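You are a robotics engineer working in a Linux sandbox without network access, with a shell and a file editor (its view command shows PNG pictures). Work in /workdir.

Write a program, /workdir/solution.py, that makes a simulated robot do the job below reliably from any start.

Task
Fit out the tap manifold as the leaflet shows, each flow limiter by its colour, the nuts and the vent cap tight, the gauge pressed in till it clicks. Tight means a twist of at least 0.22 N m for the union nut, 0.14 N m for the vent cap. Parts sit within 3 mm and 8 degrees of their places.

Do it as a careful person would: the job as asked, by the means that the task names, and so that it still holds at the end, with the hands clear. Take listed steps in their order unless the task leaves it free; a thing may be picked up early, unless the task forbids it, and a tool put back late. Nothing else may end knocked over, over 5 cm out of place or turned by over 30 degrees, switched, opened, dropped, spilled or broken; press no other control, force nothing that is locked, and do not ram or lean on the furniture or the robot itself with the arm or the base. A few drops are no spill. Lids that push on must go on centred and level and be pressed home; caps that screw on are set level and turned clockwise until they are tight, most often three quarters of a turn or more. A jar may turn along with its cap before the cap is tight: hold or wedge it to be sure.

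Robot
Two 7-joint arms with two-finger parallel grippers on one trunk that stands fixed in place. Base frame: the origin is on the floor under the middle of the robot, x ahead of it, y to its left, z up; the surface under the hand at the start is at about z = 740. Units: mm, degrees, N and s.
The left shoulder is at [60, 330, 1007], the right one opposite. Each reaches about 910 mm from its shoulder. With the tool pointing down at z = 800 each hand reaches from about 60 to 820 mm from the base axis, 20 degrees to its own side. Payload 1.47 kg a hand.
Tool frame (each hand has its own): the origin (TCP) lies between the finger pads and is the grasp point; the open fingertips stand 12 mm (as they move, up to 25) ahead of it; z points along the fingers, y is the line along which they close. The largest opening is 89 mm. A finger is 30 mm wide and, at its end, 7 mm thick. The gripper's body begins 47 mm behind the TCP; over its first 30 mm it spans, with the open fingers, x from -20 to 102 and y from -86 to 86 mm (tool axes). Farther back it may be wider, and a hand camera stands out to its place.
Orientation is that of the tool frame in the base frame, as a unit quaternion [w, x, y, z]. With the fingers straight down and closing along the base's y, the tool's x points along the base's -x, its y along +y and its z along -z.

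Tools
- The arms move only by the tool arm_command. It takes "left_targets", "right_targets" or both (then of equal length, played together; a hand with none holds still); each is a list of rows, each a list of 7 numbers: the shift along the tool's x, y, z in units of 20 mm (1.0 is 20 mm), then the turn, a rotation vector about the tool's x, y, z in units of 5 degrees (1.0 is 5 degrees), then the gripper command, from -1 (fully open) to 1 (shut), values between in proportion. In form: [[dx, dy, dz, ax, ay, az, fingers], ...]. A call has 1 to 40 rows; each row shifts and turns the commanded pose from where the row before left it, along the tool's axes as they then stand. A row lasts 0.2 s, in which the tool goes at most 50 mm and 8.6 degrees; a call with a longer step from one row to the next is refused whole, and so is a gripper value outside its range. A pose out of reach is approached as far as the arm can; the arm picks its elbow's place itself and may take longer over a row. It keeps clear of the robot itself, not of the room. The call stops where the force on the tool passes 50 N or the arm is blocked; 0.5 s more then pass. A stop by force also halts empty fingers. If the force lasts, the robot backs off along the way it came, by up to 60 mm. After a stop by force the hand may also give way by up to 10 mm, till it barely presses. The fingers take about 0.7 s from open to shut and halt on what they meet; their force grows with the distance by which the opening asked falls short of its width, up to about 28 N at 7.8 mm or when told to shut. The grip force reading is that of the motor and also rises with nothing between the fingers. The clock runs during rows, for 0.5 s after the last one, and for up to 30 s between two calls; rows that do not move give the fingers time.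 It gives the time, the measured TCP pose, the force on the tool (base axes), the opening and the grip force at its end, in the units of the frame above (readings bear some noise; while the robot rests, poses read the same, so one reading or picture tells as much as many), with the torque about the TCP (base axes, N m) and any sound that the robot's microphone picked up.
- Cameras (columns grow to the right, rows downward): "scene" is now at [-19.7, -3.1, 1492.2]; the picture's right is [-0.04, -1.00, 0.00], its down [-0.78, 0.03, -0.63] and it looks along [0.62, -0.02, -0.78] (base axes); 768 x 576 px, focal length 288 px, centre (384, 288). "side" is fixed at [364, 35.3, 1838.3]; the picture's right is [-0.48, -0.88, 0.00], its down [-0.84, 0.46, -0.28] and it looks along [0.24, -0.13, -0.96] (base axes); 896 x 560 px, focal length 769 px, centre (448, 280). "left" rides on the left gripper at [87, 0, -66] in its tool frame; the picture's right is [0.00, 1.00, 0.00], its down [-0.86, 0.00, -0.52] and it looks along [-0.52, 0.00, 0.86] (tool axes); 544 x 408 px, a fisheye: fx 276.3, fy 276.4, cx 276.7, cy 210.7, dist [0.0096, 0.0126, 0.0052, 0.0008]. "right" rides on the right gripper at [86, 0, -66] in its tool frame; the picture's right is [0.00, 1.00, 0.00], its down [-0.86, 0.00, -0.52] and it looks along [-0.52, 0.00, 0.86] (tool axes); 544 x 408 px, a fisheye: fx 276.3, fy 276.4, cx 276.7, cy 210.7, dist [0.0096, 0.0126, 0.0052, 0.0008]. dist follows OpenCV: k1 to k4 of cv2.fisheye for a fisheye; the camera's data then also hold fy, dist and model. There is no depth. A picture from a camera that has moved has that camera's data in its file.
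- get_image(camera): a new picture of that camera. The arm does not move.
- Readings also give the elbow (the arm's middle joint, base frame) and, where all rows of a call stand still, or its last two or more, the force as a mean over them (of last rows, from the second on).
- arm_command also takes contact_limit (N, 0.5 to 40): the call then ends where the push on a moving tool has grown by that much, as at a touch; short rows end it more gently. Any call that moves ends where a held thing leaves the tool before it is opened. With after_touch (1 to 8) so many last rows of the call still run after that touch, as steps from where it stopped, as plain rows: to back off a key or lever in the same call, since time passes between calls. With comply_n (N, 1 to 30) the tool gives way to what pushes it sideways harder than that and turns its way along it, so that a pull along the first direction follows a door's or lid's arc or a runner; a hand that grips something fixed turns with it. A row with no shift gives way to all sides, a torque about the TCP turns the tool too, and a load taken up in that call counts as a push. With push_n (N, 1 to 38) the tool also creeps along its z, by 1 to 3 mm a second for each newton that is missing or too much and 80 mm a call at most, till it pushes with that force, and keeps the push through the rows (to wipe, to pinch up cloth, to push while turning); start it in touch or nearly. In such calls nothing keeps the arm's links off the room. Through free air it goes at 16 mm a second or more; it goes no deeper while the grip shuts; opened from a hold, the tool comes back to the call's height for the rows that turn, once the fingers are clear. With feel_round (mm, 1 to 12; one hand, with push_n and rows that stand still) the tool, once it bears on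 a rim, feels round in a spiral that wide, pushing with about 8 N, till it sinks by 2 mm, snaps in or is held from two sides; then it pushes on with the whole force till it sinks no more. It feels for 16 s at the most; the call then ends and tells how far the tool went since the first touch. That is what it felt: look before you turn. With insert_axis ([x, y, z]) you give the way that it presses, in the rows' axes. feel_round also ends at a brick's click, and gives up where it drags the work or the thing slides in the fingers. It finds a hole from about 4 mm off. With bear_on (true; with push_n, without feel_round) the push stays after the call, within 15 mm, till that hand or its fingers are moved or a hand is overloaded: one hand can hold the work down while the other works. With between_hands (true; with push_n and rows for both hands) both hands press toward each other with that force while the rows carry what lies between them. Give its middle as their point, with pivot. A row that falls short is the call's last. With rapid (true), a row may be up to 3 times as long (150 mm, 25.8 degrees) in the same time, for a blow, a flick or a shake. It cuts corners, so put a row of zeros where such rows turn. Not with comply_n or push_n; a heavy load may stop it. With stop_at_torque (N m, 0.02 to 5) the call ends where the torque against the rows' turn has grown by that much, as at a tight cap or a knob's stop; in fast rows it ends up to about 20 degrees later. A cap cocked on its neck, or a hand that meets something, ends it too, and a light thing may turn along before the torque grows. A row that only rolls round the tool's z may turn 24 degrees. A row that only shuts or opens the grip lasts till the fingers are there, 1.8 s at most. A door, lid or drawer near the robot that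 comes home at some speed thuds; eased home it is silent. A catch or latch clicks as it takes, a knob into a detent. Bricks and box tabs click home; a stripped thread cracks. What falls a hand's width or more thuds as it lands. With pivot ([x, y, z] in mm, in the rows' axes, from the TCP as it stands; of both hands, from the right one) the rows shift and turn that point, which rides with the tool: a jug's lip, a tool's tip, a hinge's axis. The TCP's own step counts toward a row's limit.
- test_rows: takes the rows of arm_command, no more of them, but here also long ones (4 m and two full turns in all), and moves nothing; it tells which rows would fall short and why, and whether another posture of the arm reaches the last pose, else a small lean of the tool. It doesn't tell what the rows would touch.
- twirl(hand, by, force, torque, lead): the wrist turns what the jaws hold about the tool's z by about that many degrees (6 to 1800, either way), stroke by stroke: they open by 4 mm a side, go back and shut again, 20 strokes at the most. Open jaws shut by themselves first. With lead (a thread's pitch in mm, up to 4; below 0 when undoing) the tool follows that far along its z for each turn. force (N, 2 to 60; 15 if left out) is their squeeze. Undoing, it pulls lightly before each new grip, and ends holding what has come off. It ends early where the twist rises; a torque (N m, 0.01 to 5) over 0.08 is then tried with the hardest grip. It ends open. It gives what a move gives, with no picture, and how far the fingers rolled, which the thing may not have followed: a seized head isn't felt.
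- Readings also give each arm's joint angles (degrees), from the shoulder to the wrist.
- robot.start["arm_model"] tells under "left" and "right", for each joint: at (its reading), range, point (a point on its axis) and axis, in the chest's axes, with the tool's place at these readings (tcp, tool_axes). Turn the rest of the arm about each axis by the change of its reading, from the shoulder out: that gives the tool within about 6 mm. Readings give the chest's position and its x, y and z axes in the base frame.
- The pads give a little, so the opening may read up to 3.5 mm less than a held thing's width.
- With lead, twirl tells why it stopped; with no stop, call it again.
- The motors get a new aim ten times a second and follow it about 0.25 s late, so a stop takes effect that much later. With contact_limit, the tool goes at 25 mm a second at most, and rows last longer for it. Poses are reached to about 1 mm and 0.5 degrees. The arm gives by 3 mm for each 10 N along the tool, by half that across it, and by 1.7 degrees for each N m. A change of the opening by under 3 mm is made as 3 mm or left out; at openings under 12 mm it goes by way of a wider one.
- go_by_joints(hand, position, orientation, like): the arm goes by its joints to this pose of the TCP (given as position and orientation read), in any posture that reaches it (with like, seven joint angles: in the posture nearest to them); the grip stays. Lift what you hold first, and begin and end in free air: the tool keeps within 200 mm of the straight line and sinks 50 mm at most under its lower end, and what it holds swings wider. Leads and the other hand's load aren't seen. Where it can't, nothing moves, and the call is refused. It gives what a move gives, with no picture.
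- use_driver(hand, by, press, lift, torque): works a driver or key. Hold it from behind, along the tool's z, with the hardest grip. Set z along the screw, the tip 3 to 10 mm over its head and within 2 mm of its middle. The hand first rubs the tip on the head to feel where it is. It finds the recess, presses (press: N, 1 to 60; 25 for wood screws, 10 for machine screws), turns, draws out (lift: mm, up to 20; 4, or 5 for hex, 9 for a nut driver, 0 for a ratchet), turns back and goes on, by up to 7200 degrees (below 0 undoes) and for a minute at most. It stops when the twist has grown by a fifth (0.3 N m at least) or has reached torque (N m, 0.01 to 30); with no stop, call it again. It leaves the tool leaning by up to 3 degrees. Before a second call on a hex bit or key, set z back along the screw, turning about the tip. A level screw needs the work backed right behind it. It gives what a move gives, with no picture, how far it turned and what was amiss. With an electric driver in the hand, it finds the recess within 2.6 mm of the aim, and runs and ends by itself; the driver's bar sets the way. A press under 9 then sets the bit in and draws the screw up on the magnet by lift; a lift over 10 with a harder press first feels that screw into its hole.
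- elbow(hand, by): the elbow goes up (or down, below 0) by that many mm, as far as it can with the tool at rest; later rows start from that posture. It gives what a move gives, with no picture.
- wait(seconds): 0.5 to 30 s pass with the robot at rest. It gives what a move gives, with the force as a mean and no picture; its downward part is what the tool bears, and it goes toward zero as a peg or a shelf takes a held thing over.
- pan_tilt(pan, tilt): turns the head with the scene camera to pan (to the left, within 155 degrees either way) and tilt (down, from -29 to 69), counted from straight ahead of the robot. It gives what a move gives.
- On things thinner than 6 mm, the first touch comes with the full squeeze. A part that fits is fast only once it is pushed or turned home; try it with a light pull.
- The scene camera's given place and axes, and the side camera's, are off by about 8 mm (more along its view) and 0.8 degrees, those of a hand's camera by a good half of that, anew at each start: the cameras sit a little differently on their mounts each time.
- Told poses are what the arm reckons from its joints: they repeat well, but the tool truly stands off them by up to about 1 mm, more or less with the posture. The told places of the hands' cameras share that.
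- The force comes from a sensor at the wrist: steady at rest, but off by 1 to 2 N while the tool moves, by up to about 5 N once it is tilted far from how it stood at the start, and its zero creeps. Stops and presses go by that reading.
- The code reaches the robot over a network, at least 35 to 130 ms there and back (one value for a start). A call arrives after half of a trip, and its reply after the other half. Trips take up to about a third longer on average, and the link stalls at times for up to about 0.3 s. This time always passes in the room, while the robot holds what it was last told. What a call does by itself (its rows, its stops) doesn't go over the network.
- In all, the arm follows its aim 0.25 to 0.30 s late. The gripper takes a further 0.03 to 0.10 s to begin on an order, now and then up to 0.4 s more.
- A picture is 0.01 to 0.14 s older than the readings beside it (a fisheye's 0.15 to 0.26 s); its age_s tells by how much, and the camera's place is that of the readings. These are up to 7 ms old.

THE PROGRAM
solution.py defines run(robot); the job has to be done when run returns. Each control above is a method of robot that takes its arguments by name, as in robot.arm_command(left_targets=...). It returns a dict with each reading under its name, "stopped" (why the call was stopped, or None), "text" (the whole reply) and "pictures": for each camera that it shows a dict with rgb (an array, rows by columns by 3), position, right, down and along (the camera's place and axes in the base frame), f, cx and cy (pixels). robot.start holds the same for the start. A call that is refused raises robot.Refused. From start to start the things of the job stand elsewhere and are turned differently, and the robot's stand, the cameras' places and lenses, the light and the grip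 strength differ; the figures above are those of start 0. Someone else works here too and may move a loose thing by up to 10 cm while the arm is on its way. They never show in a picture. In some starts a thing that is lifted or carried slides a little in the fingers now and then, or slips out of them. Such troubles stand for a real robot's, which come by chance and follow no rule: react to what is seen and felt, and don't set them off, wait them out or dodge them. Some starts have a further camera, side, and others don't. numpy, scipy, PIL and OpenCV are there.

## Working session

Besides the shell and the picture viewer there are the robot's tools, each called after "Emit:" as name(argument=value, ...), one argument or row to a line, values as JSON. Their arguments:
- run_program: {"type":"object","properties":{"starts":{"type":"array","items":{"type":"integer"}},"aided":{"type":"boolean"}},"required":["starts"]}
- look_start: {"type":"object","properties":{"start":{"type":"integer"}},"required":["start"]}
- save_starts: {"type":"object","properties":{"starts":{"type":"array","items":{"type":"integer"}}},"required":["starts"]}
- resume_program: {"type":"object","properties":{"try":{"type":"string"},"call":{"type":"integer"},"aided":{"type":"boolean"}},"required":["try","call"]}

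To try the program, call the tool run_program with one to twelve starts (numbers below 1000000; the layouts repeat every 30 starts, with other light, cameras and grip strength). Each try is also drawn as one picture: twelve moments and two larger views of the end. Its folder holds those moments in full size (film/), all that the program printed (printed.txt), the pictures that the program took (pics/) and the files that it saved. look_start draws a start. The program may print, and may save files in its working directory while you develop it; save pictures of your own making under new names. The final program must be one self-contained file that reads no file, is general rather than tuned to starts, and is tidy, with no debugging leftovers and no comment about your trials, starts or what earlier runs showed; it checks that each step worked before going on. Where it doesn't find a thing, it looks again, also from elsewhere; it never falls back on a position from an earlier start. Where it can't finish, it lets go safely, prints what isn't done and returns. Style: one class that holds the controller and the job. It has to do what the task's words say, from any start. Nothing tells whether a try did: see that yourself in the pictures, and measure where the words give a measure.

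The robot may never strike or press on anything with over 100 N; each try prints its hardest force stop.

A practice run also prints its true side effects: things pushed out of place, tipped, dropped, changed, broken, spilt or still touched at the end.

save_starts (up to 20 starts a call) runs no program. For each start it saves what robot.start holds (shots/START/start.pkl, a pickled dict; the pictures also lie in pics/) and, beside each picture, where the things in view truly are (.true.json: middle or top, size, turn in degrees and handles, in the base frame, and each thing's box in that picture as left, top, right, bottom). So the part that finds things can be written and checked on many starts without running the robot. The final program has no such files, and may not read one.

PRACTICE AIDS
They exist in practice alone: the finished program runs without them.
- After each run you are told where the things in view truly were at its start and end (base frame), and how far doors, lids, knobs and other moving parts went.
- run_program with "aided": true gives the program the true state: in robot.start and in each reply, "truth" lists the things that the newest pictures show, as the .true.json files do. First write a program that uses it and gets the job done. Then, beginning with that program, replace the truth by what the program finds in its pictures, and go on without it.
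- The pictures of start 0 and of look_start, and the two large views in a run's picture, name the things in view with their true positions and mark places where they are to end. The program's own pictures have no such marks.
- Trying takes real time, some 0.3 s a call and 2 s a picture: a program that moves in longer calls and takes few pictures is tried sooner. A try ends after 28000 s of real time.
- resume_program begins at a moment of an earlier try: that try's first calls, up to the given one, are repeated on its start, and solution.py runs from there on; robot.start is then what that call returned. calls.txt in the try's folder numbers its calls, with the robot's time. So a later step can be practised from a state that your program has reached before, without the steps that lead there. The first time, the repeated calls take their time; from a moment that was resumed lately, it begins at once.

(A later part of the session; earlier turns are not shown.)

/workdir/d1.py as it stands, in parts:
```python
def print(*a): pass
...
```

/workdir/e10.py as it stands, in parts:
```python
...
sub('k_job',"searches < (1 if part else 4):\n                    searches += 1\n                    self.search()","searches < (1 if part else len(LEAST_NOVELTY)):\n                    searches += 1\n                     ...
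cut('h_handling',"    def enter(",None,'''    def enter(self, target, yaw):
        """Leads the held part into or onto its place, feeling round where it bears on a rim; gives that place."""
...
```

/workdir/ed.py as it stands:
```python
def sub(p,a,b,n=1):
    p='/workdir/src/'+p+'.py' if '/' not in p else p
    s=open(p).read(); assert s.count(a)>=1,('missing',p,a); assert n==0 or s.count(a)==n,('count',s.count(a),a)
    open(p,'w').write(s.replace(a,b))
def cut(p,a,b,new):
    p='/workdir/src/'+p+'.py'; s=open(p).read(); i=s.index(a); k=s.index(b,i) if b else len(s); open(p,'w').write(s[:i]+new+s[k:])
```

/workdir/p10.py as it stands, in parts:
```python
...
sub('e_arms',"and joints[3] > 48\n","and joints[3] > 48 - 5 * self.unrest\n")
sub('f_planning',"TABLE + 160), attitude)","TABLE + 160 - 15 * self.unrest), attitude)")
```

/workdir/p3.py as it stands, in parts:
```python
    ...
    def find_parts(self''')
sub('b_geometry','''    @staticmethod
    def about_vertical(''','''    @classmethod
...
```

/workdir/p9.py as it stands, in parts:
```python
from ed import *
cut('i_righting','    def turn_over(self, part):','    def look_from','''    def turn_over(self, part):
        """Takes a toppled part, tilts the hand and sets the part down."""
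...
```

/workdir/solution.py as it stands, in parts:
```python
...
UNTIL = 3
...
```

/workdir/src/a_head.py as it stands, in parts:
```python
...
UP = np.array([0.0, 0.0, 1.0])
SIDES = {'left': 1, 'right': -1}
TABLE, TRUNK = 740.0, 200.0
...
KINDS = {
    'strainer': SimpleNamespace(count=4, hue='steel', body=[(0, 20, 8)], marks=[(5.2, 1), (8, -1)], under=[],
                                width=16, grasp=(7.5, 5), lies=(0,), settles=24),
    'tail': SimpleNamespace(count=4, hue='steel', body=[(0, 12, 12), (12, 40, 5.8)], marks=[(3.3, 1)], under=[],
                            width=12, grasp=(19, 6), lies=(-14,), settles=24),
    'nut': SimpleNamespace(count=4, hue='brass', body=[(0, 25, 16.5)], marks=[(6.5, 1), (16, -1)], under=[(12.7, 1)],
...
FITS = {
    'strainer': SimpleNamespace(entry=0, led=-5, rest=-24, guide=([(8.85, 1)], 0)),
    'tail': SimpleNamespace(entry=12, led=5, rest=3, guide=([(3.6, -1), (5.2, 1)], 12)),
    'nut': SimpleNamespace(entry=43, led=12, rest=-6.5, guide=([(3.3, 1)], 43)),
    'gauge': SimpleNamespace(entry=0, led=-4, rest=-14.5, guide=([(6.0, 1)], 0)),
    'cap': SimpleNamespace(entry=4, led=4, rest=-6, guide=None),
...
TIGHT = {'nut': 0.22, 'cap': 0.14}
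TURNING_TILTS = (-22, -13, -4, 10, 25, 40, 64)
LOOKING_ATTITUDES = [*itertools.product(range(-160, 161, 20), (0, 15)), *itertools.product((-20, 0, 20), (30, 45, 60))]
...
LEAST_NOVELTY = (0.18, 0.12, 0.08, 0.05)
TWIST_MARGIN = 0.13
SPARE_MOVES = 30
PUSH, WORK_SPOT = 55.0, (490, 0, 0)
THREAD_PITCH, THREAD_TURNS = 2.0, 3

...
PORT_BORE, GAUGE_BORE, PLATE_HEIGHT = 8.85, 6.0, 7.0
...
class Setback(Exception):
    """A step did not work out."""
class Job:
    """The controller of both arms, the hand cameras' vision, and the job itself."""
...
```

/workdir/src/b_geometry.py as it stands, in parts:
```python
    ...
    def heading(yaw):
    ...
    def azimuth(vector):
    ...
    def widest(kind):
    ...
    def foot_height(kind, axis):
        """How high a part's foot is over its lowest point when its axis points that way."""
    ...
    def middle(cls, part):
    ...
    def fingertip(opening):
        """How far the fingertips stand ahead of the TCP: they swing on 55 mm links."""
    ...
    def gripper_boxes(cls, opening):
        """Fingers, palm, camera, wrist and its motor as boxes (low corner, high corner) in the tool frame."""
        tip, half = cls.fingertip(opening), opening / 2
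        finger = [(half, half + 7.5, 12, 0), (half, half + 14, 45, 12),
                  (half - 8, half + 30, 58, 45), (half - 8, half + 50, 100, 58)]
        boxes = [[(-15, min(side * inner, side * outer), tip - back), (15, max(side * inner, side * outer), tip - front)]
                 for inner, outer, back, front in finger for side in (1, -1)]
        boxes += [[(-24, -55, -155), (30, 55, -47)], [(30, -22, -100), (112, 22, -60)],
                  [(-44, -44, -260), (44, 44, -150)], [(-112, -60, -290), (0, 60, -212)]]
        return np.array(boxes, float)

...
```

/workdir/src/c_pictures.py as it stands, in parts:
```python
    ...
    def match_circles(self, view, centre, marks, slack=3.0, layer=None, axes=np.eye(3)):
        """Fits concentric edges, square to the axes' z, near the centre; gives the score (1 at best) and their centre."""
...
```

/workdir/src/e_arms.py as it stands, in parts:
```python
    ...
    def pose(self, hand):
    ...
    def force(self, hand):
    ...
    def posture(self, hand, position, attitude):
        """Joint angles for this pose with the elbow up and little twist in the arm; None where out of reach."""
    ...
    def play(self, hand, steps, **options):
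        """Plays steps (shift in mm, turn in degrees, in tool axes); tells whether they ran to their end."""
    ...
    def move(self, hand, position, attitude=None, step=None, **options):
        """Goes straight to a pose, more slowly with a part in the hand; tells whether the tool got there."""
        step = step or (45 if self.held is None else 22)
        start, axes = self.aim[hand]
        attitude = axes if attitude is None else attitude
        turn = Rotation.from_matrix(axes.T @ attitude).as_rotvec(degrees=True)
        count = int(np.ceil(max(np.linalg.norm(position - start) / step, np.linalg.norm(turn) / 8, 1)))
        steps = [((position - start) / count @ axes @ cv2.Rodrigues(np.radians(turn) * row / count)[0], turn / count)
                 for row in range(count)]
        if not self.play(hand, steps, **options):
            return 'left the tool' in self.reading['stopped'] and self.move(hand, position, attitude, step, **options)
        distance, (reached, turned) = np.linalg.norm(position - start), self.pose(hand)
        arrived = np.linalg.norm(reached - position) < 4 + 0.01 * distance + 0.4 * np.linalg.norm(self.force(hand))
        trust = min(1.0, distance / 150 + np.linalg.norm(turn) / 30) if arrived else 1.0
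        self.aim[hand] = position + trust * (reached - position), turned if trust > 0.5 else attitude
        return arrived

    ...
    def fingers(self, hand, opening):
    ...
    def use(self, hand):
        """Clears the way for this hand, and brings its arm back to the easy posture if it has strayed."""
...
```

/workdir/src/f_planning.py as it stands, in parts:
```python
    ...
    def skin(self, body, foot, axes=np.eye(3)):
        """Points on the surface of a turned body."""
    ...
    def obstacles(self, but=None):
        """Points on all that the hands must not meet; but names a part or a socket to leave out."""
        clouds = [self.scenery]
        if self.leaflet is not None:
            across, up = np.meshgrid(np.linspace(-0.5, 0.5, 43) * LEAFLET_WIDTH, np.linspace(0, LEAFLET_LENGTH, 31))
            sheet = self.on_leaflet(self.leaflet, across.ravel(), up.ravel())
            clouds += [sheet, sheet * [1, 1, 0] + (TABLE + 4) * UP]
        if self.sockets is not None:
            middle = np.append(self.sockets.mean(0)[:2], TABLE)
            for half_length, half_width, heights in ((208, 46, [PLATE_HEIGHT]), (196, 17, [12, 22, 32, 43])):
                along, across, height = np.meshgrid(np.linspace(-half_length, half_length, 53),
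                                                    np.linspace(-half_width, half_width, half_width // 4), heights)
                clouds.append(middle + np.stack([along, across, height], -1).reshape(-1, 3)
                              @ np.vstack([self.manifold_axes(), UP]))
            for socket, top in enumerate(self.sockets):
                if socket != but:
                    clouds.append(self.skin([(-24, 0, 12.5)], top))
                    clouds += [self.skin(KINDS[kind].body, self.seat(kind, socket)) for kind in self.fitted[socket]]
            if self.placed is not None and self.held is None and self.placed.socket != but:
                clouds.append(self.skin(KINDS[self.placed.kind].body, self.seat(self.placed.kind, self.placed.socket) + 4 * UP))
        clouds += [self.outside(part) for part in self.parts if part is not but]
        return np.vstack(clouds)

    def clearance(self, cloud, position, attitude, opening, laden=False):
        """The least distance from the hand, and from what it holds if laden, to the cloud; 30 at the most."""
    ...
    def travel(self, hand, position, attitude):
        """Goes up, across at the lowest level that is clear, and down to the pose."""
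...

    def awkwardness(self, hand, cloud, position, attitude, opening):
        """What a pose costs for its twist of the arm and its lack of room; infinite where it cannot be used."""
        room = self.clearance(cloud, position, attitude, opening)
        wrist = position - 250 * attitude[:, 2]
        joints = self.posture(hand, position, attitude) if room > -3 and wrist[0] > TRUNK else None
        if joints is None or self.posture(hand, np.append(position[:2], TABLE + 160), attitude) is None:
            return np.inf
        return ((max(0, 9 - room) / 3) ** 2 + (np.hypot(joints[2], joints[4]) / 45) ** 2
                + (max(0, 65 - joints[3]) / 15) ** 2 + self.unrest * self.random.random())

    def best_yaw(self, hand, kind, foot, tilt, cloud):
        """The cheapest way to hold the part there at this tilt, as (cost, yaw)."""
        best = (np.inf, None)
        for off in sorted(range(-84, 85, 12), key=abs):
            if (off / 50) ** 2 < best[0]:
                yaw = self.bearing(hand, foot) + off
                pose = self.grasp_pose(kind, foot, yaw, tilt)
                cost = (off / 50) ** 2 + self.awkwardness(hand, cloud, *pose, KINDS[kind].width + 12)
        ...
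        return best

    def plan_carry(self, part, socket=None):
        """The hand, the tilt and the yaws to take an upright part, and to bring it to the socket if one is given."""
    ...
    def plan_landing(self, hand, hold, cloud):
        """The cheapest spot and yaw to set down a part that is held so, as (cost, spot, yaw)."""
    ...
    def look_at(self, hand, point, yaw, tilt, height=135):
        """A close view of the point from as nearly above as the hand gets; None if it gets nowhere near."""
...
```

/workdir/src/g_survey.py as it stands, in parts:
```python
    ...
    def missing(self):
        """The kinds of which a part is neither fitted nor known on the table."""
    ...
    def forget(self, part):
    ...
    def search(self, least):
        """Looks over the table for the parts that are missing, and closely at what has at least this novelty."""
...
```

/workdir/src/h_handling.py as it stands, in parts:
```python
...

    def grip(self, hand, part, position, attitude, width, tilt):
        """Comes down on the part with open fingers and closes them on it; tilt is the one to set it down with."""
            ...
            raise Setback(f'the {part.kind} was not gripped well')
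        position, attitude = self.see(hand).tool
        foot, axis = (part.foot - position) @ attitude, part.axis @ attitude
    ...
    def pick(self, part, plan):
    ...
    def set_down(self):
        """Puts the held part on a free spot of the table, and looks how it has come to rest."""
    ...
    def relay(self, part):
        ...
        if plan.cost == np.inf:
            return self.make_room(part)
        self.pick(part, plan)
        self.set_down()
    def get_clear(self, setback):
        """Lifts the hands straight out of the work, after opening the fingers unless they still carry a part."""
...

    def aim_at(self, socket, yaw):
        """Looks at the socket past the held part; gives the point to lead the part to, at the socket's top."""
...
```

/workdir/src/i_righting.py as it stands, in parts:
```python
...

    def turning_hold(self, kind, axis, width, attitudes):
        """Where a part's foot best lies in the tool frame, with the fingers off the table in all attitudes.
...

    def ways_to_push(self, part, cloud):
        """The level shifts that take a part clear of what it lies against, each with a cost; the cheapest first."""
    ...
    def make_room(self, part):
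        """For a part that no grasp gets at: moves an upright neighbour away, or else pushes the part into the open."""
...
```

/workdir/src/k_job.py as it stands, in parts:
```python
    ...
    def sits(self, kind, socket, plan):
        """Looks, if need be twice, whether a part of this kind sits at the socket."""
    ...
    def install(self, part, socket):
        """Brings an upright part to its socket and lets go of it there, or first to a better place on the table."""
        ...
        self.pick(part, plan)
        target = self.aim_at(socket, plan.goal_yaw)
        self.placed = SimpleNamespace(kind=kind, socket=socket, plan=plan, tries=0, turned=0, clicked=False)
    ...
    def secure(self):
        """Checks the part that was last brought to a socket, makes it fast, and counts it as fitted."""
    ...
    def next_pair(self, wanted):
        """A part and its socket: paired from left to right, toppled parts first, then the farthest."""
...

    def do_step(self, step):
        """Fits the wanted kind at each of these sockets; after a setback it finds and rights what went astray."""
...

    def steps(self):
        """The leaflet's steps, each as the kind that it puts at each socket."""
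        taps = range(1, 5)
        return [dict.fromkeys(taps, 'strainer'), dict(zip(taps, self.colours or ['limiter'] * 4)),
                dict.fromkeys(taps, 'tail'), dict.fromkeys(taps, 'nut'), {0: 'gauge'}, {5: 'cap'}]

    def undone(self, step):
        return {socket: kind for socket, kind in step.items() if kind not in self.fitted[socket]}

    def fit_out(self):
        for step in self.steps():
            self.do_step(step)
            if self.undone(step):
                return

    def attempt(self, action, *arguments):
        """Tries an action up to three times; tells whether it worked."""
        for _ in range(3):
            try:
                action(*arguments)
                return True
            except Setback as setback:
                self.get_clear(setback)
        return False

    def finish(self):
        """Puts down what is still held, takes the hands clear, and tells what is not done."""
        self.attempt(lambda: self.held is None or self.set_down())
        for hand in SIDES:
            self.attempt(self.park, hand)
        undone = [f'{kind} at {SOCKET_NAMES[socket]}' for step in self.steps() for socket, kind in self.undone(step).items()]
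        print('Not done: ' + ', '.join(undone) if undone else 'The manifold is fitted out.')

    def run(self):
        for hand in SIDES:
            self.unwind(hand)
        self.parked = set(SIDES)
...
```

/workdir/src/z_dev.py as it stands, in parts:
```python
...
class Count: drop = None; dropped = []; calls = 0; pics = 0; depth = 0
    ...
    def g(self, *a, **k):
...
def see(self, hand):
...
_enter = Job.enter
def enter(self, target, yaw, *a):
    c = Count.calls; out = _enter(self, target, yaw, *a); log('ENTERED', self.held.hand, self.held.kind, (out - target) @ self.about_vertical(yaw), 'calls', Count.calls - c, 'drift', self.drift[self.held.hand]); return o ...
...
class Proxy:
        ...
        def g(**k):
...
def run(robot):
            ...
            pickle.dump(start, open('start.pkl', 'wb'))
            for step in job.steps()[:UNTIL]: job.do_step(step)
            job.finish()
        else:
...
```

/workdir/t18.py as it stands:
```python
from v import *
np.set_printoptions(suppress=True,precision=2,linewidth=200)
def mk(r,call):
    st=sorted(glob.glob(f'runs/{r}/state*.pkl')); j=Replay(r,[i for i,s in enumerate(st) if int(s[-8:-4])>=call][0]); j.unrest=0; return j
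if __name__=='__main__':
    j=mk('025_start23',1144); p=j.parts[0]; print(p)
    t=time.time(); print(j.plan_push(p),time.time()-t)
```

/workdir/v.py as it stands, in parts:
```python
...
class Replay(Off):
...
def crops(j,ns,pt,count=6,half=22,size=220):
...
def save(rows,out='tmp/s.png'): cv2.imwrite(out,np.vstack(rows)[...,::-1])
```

View /workdir/runs/029_start61/film.png

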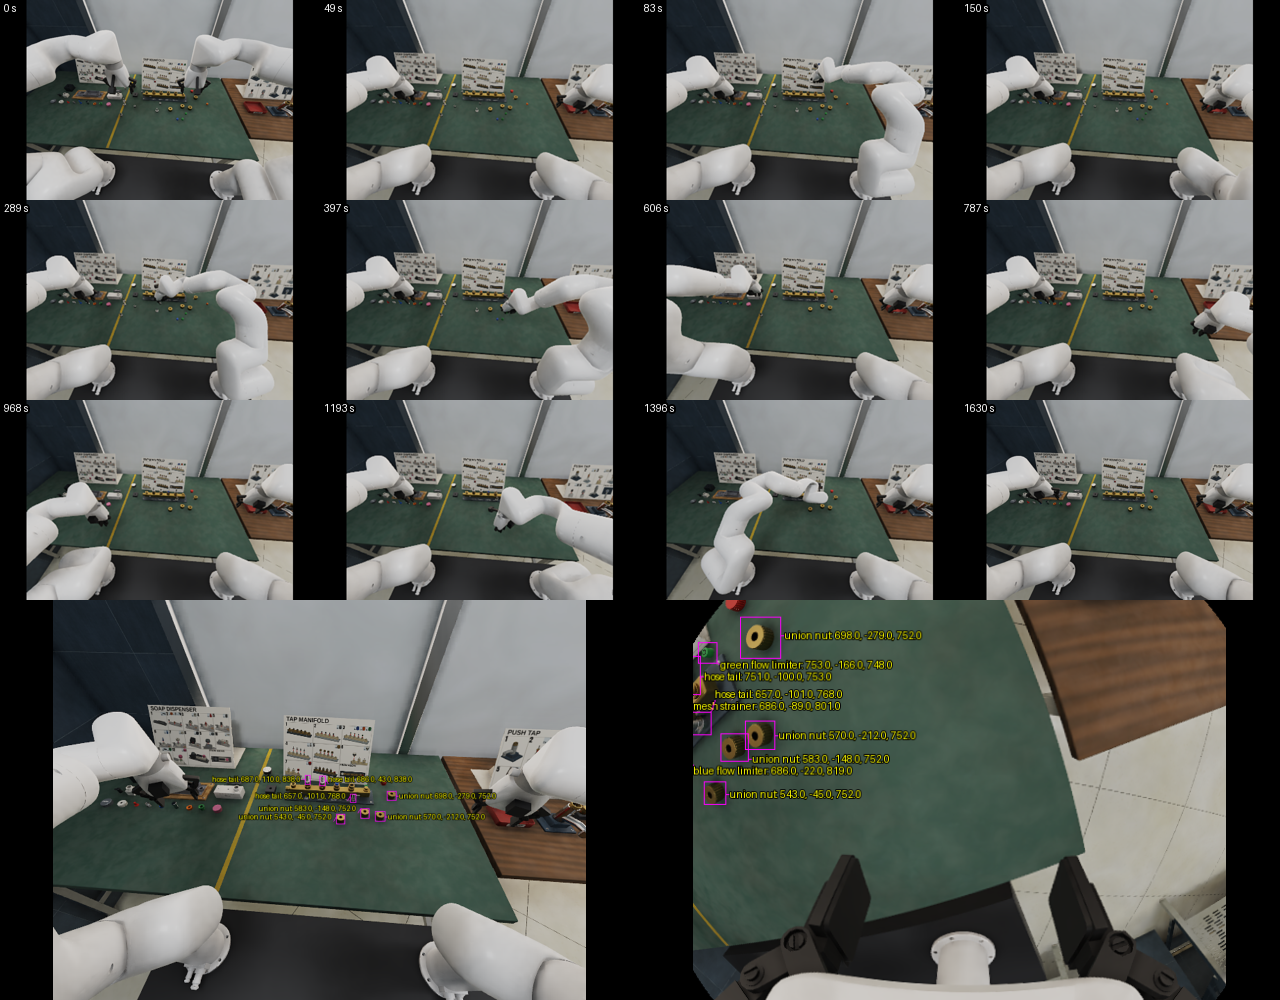

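```bash
cd /workdir; grep -h "plan_carry\|plan_strokes" runs/02[4-7]*/log.txt | sed 's/.*\(plan_[a-z]*\) \({kind=\)\?\([a-z]*\).*-> {cost=\([0-9.inf]*\).*/\1 \3 \4/' | awk '{b=($3=="inf")?99:int($3/2)*2; c[$1" "b]++} END{for(k in c) print k, c[k]}' | sort -k1,1 -k2,2n; grep -h "plan_carry" runs/02[4-7]*/log.txt | awk -F'cost=' '$2+0>6' | cut -c1-200 | head -20; cat t19.py; python - <<'E'
from v import *
j=Replay('027_start69',0)
rows=[crops(j,[36],[686,-23,795.],1,45,500)]
j=Replay('029_start61',0)
rows.append(crops(j,[25],[680,-95,790.],1,55,500)); rows.append(crops(j,[26],[680,-95,790.],1,55,500))
save([np.hstack(rows)])
E
```

```text
plan_carry 0 407
plan_carry 2 9
plan_carry 4 3
plan_carry 6 2
plan_strokes 2 67
plan_strokes 4 24
plan_strokes 8 1
#208   plan_carry {kind=strainer foot=[507.2 395.7 740. ] axis=[0. 0. 1.] score=0.73} 1 -> {cost=7.49 hand=right tilt=46 yaw=70.36 goal_yaw=37.99}
#123   plan_carry {kind=strainer foot=[629.9 476.4 740. ] axis=[0. 0. 1.] score=0.54} 1 -> {cost=7.05 hand=left tilt=25 yaw=86.42 goal_yaw=-10.93}
from v import *
import re
np.set_printoptions(suppress=True,precision=0,linewidth=200)
rng=np.random.default_rng(int(sys.argv[1])); runs=[r[5:] for r in glob.glob('runs/025*')+glob.glob('runs/024_start1[1237]')]
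for it in range(int(sys.argv[2])):
    r=rng.choice(runs); L=open(f'runs/{r}/log.txt').read()
    ms=list(re.finditer(r'^#(\d+) install \{kind=(\w+) foot=\[(.*?)\].*\} (\d)',L,re.M)); m=ms[rng.integers(len(ms))]
    st=sorted(glob.glob(f'runs/{r}/state*.pkl')); j=Replay(r,[i for i,s in enumerate(st) if int(s[-8:-4])==int(m[1])][0]); j.unrest=0
    k=m[2]; f=np.array(m[3].split(),float); p=min(j.parts,key=lambda p:j.apart(p.foot,f)); cloud=j.obstacles(but=p)
    for _ in range(100):
        c=f+rng.random()*(j.sockets[int(m[4])]-f)*0.8+rng.normal(0,35,3); az=rng.random()*360
        p.axis=j.direction(az,rng.choice(KINDS[k].lies)) if rng.random()<0.8 else -UP
        def hit(c):
            p.foot=j.resting(k,c,p.axis); s=j.outside(p); near=cloud[(j.apart(cloud,c)<45)&(cloud[:,2]>s[:,2].min()+1)]
            return j.on_manifold(c,18) or j.under_leaflet(c) or (len(near) and np.linalg.norm(near[:,None]-s,axis=-1).min()<4.5)
        if hit(c): continue
        if abs(p.axis[2])<0.1 and k!='gauge':
            for _ in range(int(rng.random()*60)):
                d=3*j.heading(az+90)
                if hit(c+d): break
                c=c+d
        hit(c); break
    t=time.time(); h,w=j.plan_turn(p); res='turn'
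    if w is None:
        res='relay' if any(o is not p and j.apart(o.foot,c)<70 and j.plan_carry(o).cost<np.inf for o in j.parts) else 'push' if j.plan_push(p)[0] else 'FAIL'
    elif abs(w.axis[1])>0.9 or abs(w.tilt-np.degrees(np.arcsin(w.attitude[2,0])))<1: res='carry'
    print(res,r,m[1],k,c[:2],'az %d el %d'%(az,np.degrees(np.arcsin(p.axis[2]))),'man',(c-j.sockets.mean(0))[:2],'leaf',j.leaflet,'%.0fs'%(time.time()-t),flush=True)
```

View /workdir/tmp/s.png

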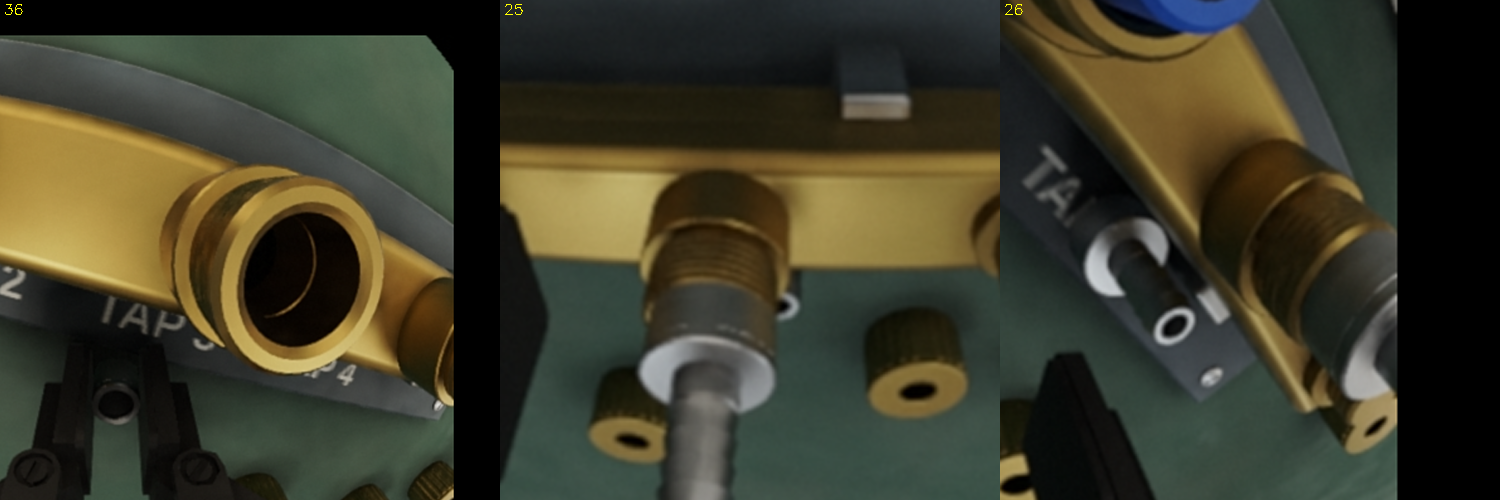

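```bash
cd /workdir; grep -h "does not look right" runs/02[3-7]*/printed.txt | sort | uniq -c; cp -r src src_029; cat > e11.py <<'E'
from ed import *
sub('a_head',"TURNING_TILTS = (-22, -13, -4, 10, 25, 40, 64)","TURNING_TILTS = (-22, -13, -4, 10, 25, 40, 52, 64)")
sub('a_head',"SPARE_MOVES = 30\n","SPARE_MOVES = 30\nAPPROACH = 45.0\n")
sub('b_geometry',"[(30, -22, -100), (112, 22, -60)]","[(30, -22, -100), (112, 22, -56)]")
sub('e_arms',"""        trust = min(""","""        if not arrived and np.linalg.norm(self.force(hand)) > 12:
            self.play(hand, [((reached - position) @ attitude / count, (0, 0, 0))] * count)
        trust = min(""")
sub('f_planning',"""((208, 46, [PLATE_HEIGHT]), (196, 17, [12, 22, 32, 43])):
                along, across, height = np.meshgrid(np.linspace(-half_length, half_length, 53),
                                                    np.linspace(-half_width, half_width, half_width // 4), heights)""",
"""((208, 46, [PLATE_HEIGHT]), (196, 18, [12, 20, 28, 36, 43])):
                along, across, height = np.meshgrid(np.linspace(-half_length, half_length, 70),
                                                    np.linspace(-half_width, half_width, half_width // 4), heights)""")
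sub('f_planning',"self.skin([(-24, 0, 12.5)], top)","self.skin([(-32, -15, 15.5), (-15, 0, 12.5)], top)")
cut('f_planning',"    def awkwardness(","    def best_yaw",'''    def awkwardness(self, hand, cloud, position, attitude, opening, way=UP):
        """What a pose costs for its twist of the arm and its lack of room; infinite where it cannot be used.

        The room counts also on the way in: from above, and for the last stretch against the direction given."""
        room = self.clearance(cloud, position, attitude, opening)
        wrist = position - 250 * attitude[:, 2]
        joints = self.posture(hand, position, attitude) if room > 1 and wrist[0] > TRUNK else None
        if joints is None or self.posture(hand, np.append(position[:2], TABLE + 160), attitude) is None:
            return np.inf
        for height in range(9, 120, 9):
            if room > 1:
                place = position + way * min(height, APPROACH) + UP * max(height - APPROACH, 0)
                room = min(room, self.clearance(cloud[cloud[:, 2] > place[2] - 60], place, attitude, opening))
        return np.inf if room <= 1 else ((max(0, 9 - room) / 3) ** 2 + (np.hypot(joints[2], joints[4]) / 45) ** 2
                                         + (max(0, 65 - joints[3]) / 15) ** 2 + self.unrest * self.random.random())

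''')
cut('h_handling',"    def grip(","        position, attitude = self.see(hand).tool",'''    def grip(self, hand, part, position, attitude, width, tilt, way=UP):
        """Comes down on the part with open fingers and closes them on it; tilt is the one to set it down with."""
        opening = self.opening[hand]
        self.travel(hand, position + APPROACH * way, attitude)
        self.forget(part)
        if self.move(hand, position, step=8, contact_limit=5) or self.pose(hand)[0][2] < position[2] + 4:
            self.fingers(hand, 0)
        if abs(self.reading[hand + '_opening'] - width) > 2.5:
            if self.reading[hand + '_opening'] < 2:
                self.phantoms.append(self.middle(part))
            self.fingers(hand, opening)
            self.move(hand, position + APPROACH * way, step=8, contact_limit=8)
            raise Setback(f'the fingers did not get hold of the {part.kind}')
''')
sub('h_handling',"            return self.make_room(part)\n        self.pick(part, plan)","            return self.turn_over(part)\n        self.pick(part, plan)")
cut('h_handling',"    def aim_at(","    def enter(",'''    def aim_at(self, socket, plan):
        """Looks at the socket past the held part; gives the point to lead the part to, at the socket's top."""
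        fit, below = FITS[self.held.kind], self.fitted[socket]
        top = self.own_sockets[plan.hand][socket]
        marks, height = fit.guide or (None, 0)
        view = self.look_at(plan.hand, top + height * UP, plan.goal_yaw, plan.tilt)
        if view is None:
            raise Setback('the socket cannot be looked at')
        if marks is None:
            return top
        score, centre = self.match_circles(view, top + height * UP, marks, 3.5)
        if score < 0.35:
            if below and not self.sits(below[-1], socket, plan):
                raise Setback(f'the {below.pop()} has left its place')
            raise Setback(f'the place for the {self.held.kind} does not look right')
        return centre - height * UP

''')
sub('k_job',"self.aim_at(socket, plan.goal_yaw)","self.aim_at(socket, plan)")
cut('i_righting',"    def turning_hold(","    def ways_to_push(",'''    def turning_holds(self, kind, axis, width, attitudes):
        """Where a part's foot can lie in the tool frame, with the fingers off the table in all attitudes.

        The axis is given in tool axes. Yields how deeply the pads cover the part, the foot, and the side:
        0 for the best hold, 1 or -1 for one that keeps the fingers short of what is beyond or before the part."""
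        bottom, top, _ = self.widest(kind)
        floor, tip = 0, self.fingertip(width)
        if (attitudes[0] @ axis)[2] > 0.9:
            floor, top, _ = KINDS[kind].body[-1]
            bottom = top - 16
        x, z = np.meshgrid(np.arange(-25, 25.1, 0.5), np.arange(tip - 25, tip + 5, 0.5))
        middles = np.stack([x, 0 * x, z], -1).reshape(-1, 3)
        feet = middles - axis * (bottom + top) / 2
        line = feet[:, None] + np.linspace(bottom, top, 9)[:, None] * axis
        cover = np.clip(np.minimum(15 - abs(line[..., 0]), tip - line[..., 2]), 0, 6).mean(1)
        cover -= 0.01 * np.linalg.norm(middles - [0, 0, tip - 8], axis=1)
        for attitude in attitudes:
            up = UP @ attitude
            gap = tip * up[2] - 15 * abs(up[0]) - feet @ up + self.foot_height(kind, attitude @ axis) - floor
            cover -= 10 * np.maximum(2 - gap, 0)
        ahead = middles @ np.cross(UP @ attitudes[0], (0, 1, 0))
        for side in (0, 1, -1):
            best = np.argmax(np.where(cover > 2.4, side * ahead, -99) if side else cover)
            if cover[best] > (2.4 if side else 1.5):
                yield cover[best], feet[best], side

    def ways_to_turn(self, part, goal):
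        """Grasps of the part, each with the tilt of the tool that then brings its axis to the goal's elevation.

        With no goal the part is only carried, and may be held by its ends."""
        spec = KINDS[part.kind]
        across = spec.width if part.axis[2] > 0.9 else max(spec.width, 2 * self.widest(part.kind)[2] - 1)
        for off, tilt in itertools.product(range(0, 360, 30 if abs(part.axis[2]) > 0.9 else 90), TURNING_TILTS):
            yaw = self.azimuth(part.axis) + off
            lean = np.degrees(np.arctan2(part.axis[2], part.axis @ self.heading(yaw)))
            wanted = tilt if goal is None else tilt + (goal - lean + 180) % 360 - 180
            end = np.clip(wanted, TURNING_TILTS[0], TURNING_TILTS[-1])
            attitude = self.attitude(yaw, tilt)
            axis = part.axis @ attitude
            endwise = goal is None and abs(axis[1]) > 0.9
            if (endwise or abs(axis[1]) < 0.1) and abs(wanted - end) <= (spec.settles if goal == 90 else 15):
                width = self.height(part.kind) if endwise else across
                for cover, foot, side in self.turning_holds(part.kind, axis, width, (attitude, self.attitude(yaw, end))):
                    yield SimpleNamespace(kind=part.kind, foot=foot, axis=axis, width=width, tilt=end, attitude=attitude,
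                                          position=part.foot - attitude @ foot, way=UP - side * self.heading(yaw),
                                          cost=6 - cover + ((wanted - end) / 12) ** 2 + 3 * abs(side))

    def plan_turn(self, part):
        """The hand and the grasp that bring a part upright, or else nearer to that, or else to more room."""
        elevation = np.degrees(np.arcsin(part.axis[2]))
        goals = {90: 0, **{goal: 5 for goal in KINDS[part.kind].lies if goal > elevation + 10}, None: 20}
        grasps = [(cost + grasp.cost, grasp) for goal, cost in goals.items() for grasp in self.ways_to_turn(part, goal)]
        cloud, best = self.obstacles(but=part), (np.inf, None, None)
        for (cost, grasp), hand in itertools.product(sorted(grasps, key=lambda option: option[0]), SIDES):
            if cost < best[0]:
                cost += self.awkwardness(hand, cloud, grasp.position, grasp.attitude, grasp.width + 10, grasp.way)
            if cost < best[0]:
                cost += self.plan_landing(hand, grasp, cloud)[0]
                best = min(best, (cost, hand, grasp), key=lambda option: option[0])
        return best[1:]

    def turn_over(self, part):
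        """Takes a part that is toppled or hemmed in, tilts the hand as needed and sets the part down in the open."""
        hand, grasp = self.plan_turn(part)
        if grasp is None:
            return self.make_room(part)
        self.use(hand)
        self.fingers(hand, grasp.width + 10)
        self.grip(hand, part, grasp.position, grasp.attitude, grasp.width, grasp.tilt, grasp.way)
        lifted = self.move(hand, grasp.position + 10 * grasp.way, step=2, contact_limit=10)
        if not lifted:
            self.held = None
            self.fingers(hand, grasp.width + 10)
        self.move(hand, grasp.position + APPROACH * grasp.way, step=8)
        if not lifted:
            self.phantoms.append(self.middle(part))
            raise Setback(f'what looked like a {part.kind} does not lift')
        self.set_down()

''')
cut('k_job',"    def do_step(","    def attempt(",'''    def steps(self):
        """What is left of each of the leaflet's steps, as the kind that it puts at each socket."""
        taps = range(1, 5)
        steps = [dict.fromkeys(taps, 'strainer'), dict(zip(taps, self.colours or ['limiter'] * 4)),
                 dict.fromkeys(taps, 'tail'), dict.fromkeys(taps, 'nut'), {0: 'gauge'}, {5: 'cap'}]
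        steps = [{socket: kind for socket, kind in step.items() if kind not in self.fitted[socket]} for step in steps]
        return list(filter(None, steps))

    def fit_out(self):
        """Works through the steps in their order; after a setback it finds and rights what went astray."""
        searches = most_fitted = idle = 0
        while self.steps() and idle < SPARE_MOVES:
            part, socket = self.next_pair(self.steps()[0])
            searches = searches if self.missing() and self.placed is None else 0
            try:
                if self.held is not None:
                    self.set_down()
                elif self.placed is not None:
                    self.secure()
                elif self.missing() and searches < (1 if part else len(LEAST_NOVELTY)):
                    searches += 1
                    self.search(LEAST_NOVELTY[searches - 1])
                elif part is None:
                    return
                elif part.axis[2] < 0.9:
                    self.turn_over(part)
                else:
                    self.install(part, socket)
            except Setback as setback:
                self.unrest = min(self.unrest + 1, 4)
                self.get_clear(setback)
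            idle += 1
            if sum(map(len, self.fitted)) > most_fitted:
                most_fitted, idle = sum(map(len, self.fitted)), 0

''')
sub('k_job',"for step in self.steps() for socket, kind in self.undone(step).items()]","for step in self.steps() for socket, kind in step.items()]")
sub('z_dev',"            for step in job.steps()[:UNTIL]: job.do_step(step)\n","            _st = job.steps; job.steps = lambda: _st()[:max(0, len(_st()) - 6 + UNTIL)]; job.fit_out()\n")
E
python e11.py; cat > t21.py <<'E'
from t18 import *
j=mk('027_start61',535); j.random=np.random.default_rng(0)
print(np.cross(UP@j.attitude(0,30),(0,1,0)), j.heading(0)@j.attitude(0,30))
for k,r in (('tail',12),('strainer',8),('blue',8),('nut',16.5),('cap',13)):
  for y in (-101,-89,-56,10):
   for x in (686.5-17-r,686.5+17+r):
    p=SimpleNamespace(kind=k,foot=np.array([x,y,747.]),axis=UP); j.parts.append(p); t=time.time()
    c=j.plan_carry(p); h,g=j.plan_turn(p) if c.cost==np.inf else (0,0)
    print(k,x,y,'carry %.1f'%c.cost,h,g and ('yaw %d tilt %d'%(j.azimuth(g.attitude[:,1])+90,g.tilt),g.way,round(g.cost,1)),'%.1fs'%(time.time()-t),flush=True); j.parts.pop()
E
python t21.py
```

```text
[ 0.87 -0.    0.5 ] [0.87 0.   0.5 ]
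tail 657.5 -101 carry inf right ('yaw 180 tilt -4', array([-1.,  0.,  1.]), np.float64(6.6)) 2.4s
tail 715.5 -101 carry inf None None 3.9s
tail 657.5 -89 carry inf right ('yaw 180 tilt -4', array([-1.,  0.,  1.]), np.float64(6.6)) 2.2s
tail 715.5 -89 carry inf None None 4.0s
tail 657.5 -56 carry 12.4 0 0 0.4s
tail 715.5 -56 carry inf None None 5.1s
tail 657.5 10 carry inf left ('yaw 180 tilt -4', array([-1.,  0.,  1.]), np.float64(6.6)) 2.6s
tail 715.5 10 carry inf None None 5.3s
strainer 661.5 -101 carry inf right ('yaw 180 tilt -4', array([-1.,  0.,  1.]), np.float64(6.6)) 2.6s
strainer 711.5 -101 carry inf None None 4.6s
strainer 661.5 -89 carry inf right ('yaw 180 tilt -4', array([-1.,  0.,  1.]), np.float64(6.6)) 2.8s
strainer 711.5 -89 carry inf None None 5.0s
strainer 661.5 -56 carry inf right ('yaw 180 tilt -4', array([-1.,  0.,  1.]), np.float64(6.6)) 2.9s
strainer 711.5 -56 carry inf None None 5.6s
strainer 661.5 10 carry inf left ('yaw 180 tilt -4', array([-1.,  0.,  1.]), np.float64(6.6)) 3.0s
strainer 711.5 10 carry inf None None 4.9s
blue 661.5 -101 carry inf right ('yaw 180 tilt -4', array([-1.,  0.,  1.]), np.float64(6.6)) 2.3s
blue 711.5 -101 carry inf None None 4.1s
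blue 661.5 -89 carry inf right ('yaw 180 tilt -4', array([-1.,  0.,  1.]), np.float64(6.6)) 2.4s
blue 711.5 -89 carry inf None None 4.4s
blue 661.5 -56 carry inf right ('yaw 180 tilt -4', array([-1.,  0.,  1.]), np.float64(6.6)) 3.1s
blue 711.5 -56 carry inf None None 4.6s
blue 661.5 10 carry inf left ('yaw 180 tilt -4', array([-1.,  0.,  1.]), np.float64(6.6)) 2.9s
blue 711.5 10 carry inf None None 5.2s
nut 653.0 -101 carry 7.1 0 0 0.5s
nut 720.0 -101 carry inf None None 4.8s
nut 653.0 -89 carry 7.4 0 0 0.6s
nut 720.0 -89 carry inf None None 5.2s
nut 653.0 -56 carry 7.0 0 0 0.6s
nut 720.0 -56 carry inf None None 6.1s
nut 653.0 10 carry 8.6 0 0 0.7s
nut 720.0 10 carry inf None None 6.4s
cap 656.5 -101 carry inf right ('yaw 180 tilt -13', array([-1.,  0.,  1.]), np.float64(6.6)) 2.7s
cap 716.5 -101 carry inf None None 5.1s
cap 656.5 -89 carry inf right ('yaw 180 tilt -13', array([-1.,  0.,  1.]), np.float64(6.6)) 2.9s
cap 716.5 -89 carry inf None None 5.3s
cap 656.5 -56 carry inf right ('yaw 180 tilt -13', array([-1.,  0.,  1.]), np.float64(6.6)) 3.5s
cap 716.5 -56 carry inf None None 5.9s
cap 656.5 10 carry inf left ('yaw 180 tilt -13', array([-1.,  0.,  1.]), np.float64(6.6)) 3.3s
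cap 716.5 10 carry inf None None 6.1s
```

```bash
cd /workdir; for r in runs/02[0-47]*; do [ -f $r/log.txt ] || continue; awk -v r=$r '/aim_at [0-9]/{a=substr($1,2)} /SETBACK.*slipped/{if($1!=last){print r,$1,"aim_at began",a,$3,$5}; last=$1}' $r/log.txt; done; ls -d runs/02[0-47]* | wc -l; python - <<'E'
from t18 import *
for r in ('027_start61','027_start60','027_start62','025_start23','025_start20','025_start21'):
    j=Replay(r,0); print(r,j.sockets.mean(0),j.leaflet)
E
```

```text
runs/020_start5 #605 aim_at began 603 aim_at nut
runs/020_start6 #364 aim_at began 362 aim_at orange
runs/020_start6 #732 aim_at began 730 aim_at nut
runs/020_start8 #458 aim_at began 457 aim_at nut
runs/020_start9 #127 aim_at began 126 aim_at strainer
runs/020_start9 #548 aim_at began 546 aim_at green
runs/021_start3 #200 aim_at began  set_down nut
runs/024_start10 #325 aim_at began 323 aim_at blue
runs/024_start10 #899 aim_at began 897 aim_at nut
runs/024_start10 #1019 aim_at began 1018 aim_at nut
runs/024_start10 #1425 aim_at began 1018 set_down nut
runs/024_start10 #1677 aim_at began 1440 set_down nut
runs/024_start15 #274 aim_at began 272 aim_at blue
runs/024_start15 #275 aim_at began 272 get_clear blue
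runs/027_start61 #348 aim_at began 343 enter tail
runs/027_start62 #365 aim_at began 364 aim_at tail
runs/027_start67 #400 aim_at began 399 aim_at tail
runs/027_start67 #952 aim_at began 951 aim_at cap
36
027_start61 [687.51  10.01 811.75] [778.  43.  -3.]
027_start60 [686.5  -90.05 811.75] [817. -44.   6.]
027_start62 [686.24  10.13 811.75] [841. -68.   3.]
025_start23 [685.4  -38.59 811.75] [766.   22.   -1.5]
025_start20 [685.79  60.01 811.75] [757. -41.   0.]
025_start21 [736.89 -40.11 811.75] [886. -47.   0.]
```

```bash
cd /workdir; UNTIL=3 ./mk.sh 027_start61 535
```

```text
1690 solution.py
```

Emit:
resume_program(
  try="027_start61",
  call=535,
)

```text
start 61: the program crashed; ended at 830 s after 0 calls; force stops 0; side effects: none; picture: runs/030_start61/film.png
truly, at the start (base frame, mm): mesh strainer middle [603.0, 45.0, 750.0], turned -102.0 degrees; green flow limiter middle [457.0, -143.0, 748.0], turned 142.0 degrees; hose tail middle [614.0, 374.0, 760.0], turned -94.0 degrees; mesh strainer middle [781.0, 414.0, 750.0], turned -51.0 degrees; orange flow limiter middle [631.0, -372.0, 748.0], turned -50.0 degrees; hose tail middle [458.0, 355.0, 760.0], turned 39.0 degrees; mesh strainer middle [739.0, 232.0, 750.0], turned 13.0 degrees; blue flow limiter middle [454.0, -103.0, 748.0], turned 99.0 degrees; hose tail middle [571.0, 360.0, 760.0], turned -89.0 degrees; mesh strainer middle [553.0, 263.0, 750.0], turned -176.0 degrees; green flow limiter middle [513.0, -174.0, 748.0], turned -15.0 degrees; hose tail middle [524.0, 66.0, 760.0], turned 30.0 degrees; union nut middle [543.0, -45.0, 752.0], turned -174.0 degrees; union nut middle [583.0, -148.0, 752.0], turned 173.0 degrees; union nut middle [698.0, -279.0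, 752.0], turned -18.0 degrees; union nut middle [570.0, -212.0, 752.0], turned -96.0 degrees
truly, at the end (base frame, mm): hose tail middle [687.0, 110.0, 838.0], turned -119.0 degrees; hose tail middle [687.0, -90.0, 838.0], turned -12.0 degrees; blue flow limiter middle [686.0, -22.0, 819.0], turned 95.0 degrees; hose tail middle [686.0, 43.0, 838.0], turned -118.0 degrees; hose tail middle [657.0, -101.0, 768.0], turned 10.0 degrees; union nut middle [543.0, -45.0, 752.0], turned -174.0 degrees; union nut middle [583.0, -148.0, 752.0], turned 173.0 degrees; union nut middle [698.0, -279.0, 752.0], turned -18.0 degrees; union nut middle [570.0, -212.0, 752.0], turned -96.0 degrees; pressure gauge middle [806.0, 329.0, 761.0], turned -139.0 degrees; vent cap middle [788.0, -256.0, 749.0], turned 83.0 degrees; leaflet middle [874.0, 33.0, 873.0], turned -93.0 degrees; filler cap middle [561.0, 500.0, 749.0], turned -90.0 degrees; filler sieve middle [561.0, 570.0, 751.0], turned -90.0 degrees; tank seal middle [561.0, 630.0, 745.0], turned -90.0 degrees; soap tank middle [656.0, 475.0, 768.0], turned -90.0 degrees
Traceback (most recent call last):
  File "solution.py", line 1680, in run
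    _st = job.steps; job.steps = lambda: _st()[:max(0, len(_st()) - 6 + UNTIL)]; job.fit_out()
                                                                                 ~~~~~~~~~~~^^
  File "solution.py", line 1500, in fit_out
    self.search(LEAST_NOVELTY[searches - 1])
    ~~~~~~~~~~~^^^^^^^^^^^^^^^^^^^^^^^^^^^^^
  File "solution.py", line 1608, in se
    def se(self, *a): dump(self); _se(self, *a); stock(self)
                      ~~~~^^^^^^
  File "solution.py", line 1602, in dump
    def dump(self): pickle.dump({k: v if k != 'first_views' else [x.n for x in v] for k, v in vars(self).items() if k not in ('robot', 'reading')}, open('state%04d.pkl' % Count.calls, 'wb'))
                    ~~~~~~~~~~~^^^^^^^^^^^^^^^^^^^^^^^^^^^^^^^^^^^^^^^^^^^^^^^^^^^^^^^^^^^^^^^^^^^^^^^^^^^^^^^^^^^^^^^^^^^^^^^^^^^^^^^^^^^^^^^^^^^^^^^^^^^^^^^^^^^^^^^^^^^^^^^^^^^^^^^^^^^^^^^
AttributeError: Can't get local object 'run.<locals>.<lambda>'
```

```bash
cd /workdir; grep -v "^#[0-9]* *find_strays" runs/030_start61/log.txt | cut -c1-250 | head -60
```

```text
#535 Traceback (most recent call last):
  File "solution.py", line 1680, in run
    _st = job.steps; job.steps = lambda: _st()[:max(0, len(_st()) - 6 + UNTIL)]; job.fit_out()
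                                                                                 ~~~~~~~~~~~^^
  File "solution.py", line 1500, in fit_out
    self.search(LEAST_NOVELTY[searches - 1])
    ~~~~~~~~~~~^^^^^^^^^^^^^^^^^^^^^^^^^^^^^
  File "solution.py", line 1608, in se
    def se(self, *a): dump(self); _se(self, *a); stock(self)
                      ~~~~^^^^^^
  File "solution.py", line 1602, in dump
    def dump(self): pickle.dump({k: v if k != 'first_views' else [x.n for x in v] for k, v in vars(self).items() if k not in ('robot', 'reading')}, open('state%04d.pkl' % Count.calls, 'wb'))
                    ~~~~~~~~~~~^^^^^^^^^^^^^^^^^^^^^^^^^^^^^^^^^^^^^^^^^^^^^^^^^^^^^^^^^^^^^^^^^^^^^^^^^^^^^^^^^^^^^^^^^^^^^^^^^^^^^^^^^^^^^^^^^^^^^^^^^^^^^^^^^^^^^^^^^^^^^^^^^^^^^^^^^^^^^^^
AttributeError: Can't get local object 'run.<locals>.<lambda>'
```

```bash
cd /workdir; python - <<'E'
from ed import *
sub('z_dev',"_st = job.steps; job.steps = lambda: _st()[:max(0, len(_st()) - 6 + UNTIL)];","_st = Job.steps; Job.steps = lambda s: _st(s)[:max(0, len(_st(s)) - 6 + UNTIL)];")
E
UNTIL=3 ./mk.sh 027_start61 535
```

```text
1690 solution.py
```

Emit:
resume_program(
  try="027_start61",
  call=535,
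)

```text
start 61: the program ran to its end; ended at 1017 s after 144 calls; force stops 0; side effects: none; picture: runs/031_start61/film.png
truly, at the start (base frame, mm): mesh strainer middle [603.0, 45.0, 750.0], turned -102.0 degrees; green flow limiter middle [457.0, -143.0, 748.0], turned 142.0 degrees; hose tail middle [614.0, 374.0, 760.0], turned -94.0 degrees; mesh strainer middle [781.0, 414.0, 750.0], turned -51.0 degrees; orange flow limiter middle [631.0, -372.0, 748.0], turned -50.0 degrees; hose tail middle [458.0, 355.0, 760.0], turned 39.0 degrees; mesh strainer middle [739.0, 232.0, 750.0], turned 13.0 degrees; blue flow limiter middle [454.0, -103.0, 748.0], turned 99.0 degrees; hose tail middle [571.0, 360.0, 760.0], turned -89.0 degrees; mesh strainer middle [553.0, 263.0, 750.0], turned -176.0 degrees; green flow limiter middle [513.0, -174.0, 748.0], turned -15.0 degrees; hose tail middle [524.0, 66.0, 760.0], turned 30.0 degrees; union nut middle [543.0, -45.0, 752.0], turned -174.0 degrees; union nut middle [583.0, -148.0, 752.0], turned 173.0 degrees; union nut middle [698.0, -279.0, 752.0], turned -18.0 degrees; union nut middle [570.0, -212.0, 752.0], turned -96.0 degrees
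truly, at the end (base frame, mm): hose tail middle [687.0, 110.0, 838.0], turned -119.0 degrees; hose tail middle [687.0, -90.0, 838.0], turned -12.0 degrees; blue flow limiter middle [686.0, -23.0, 819.0], turned 95.0 degrees; hose tail middle [686.0, 43.0, 838.0], turned -118.0 degrees; hose tail middle [686.0, -23.0, 838.0], turned -143.0 degrees; union nut middle [543.0, -45.0, 752.0], turned -174.0 degrees; union nut middle [583.0, -148.0, 752.0], turned 173.0 degrees; union nut middle [698.0, -279.0, 752.0], turned -18.0 degrees; union nut middle [570.0, -212.0, 752.0], turned -96.0 degrees; pressure gauge middle [806.0, 329.0, 761.0], turned -139.0 degrees; vent cap middle [788.0, -256.0, 749.0], turned 83.0 degrees; filler cap middle [561.0, 500.0, 749.0], turned -90.0 degrees; filler sieve middle [561.0, 570.0, 751.0], turned -90.0 degrees; tank seal middle [561.0, 630.0, 745.0], turned -90.0 degrees; soap tank middle [656.0, 475.0, 768.0], turned -90.0 degrees; front strip middle [741.0, 485.0, 745.0], turned -90.0 degrees
The manifold is fitted out.
```

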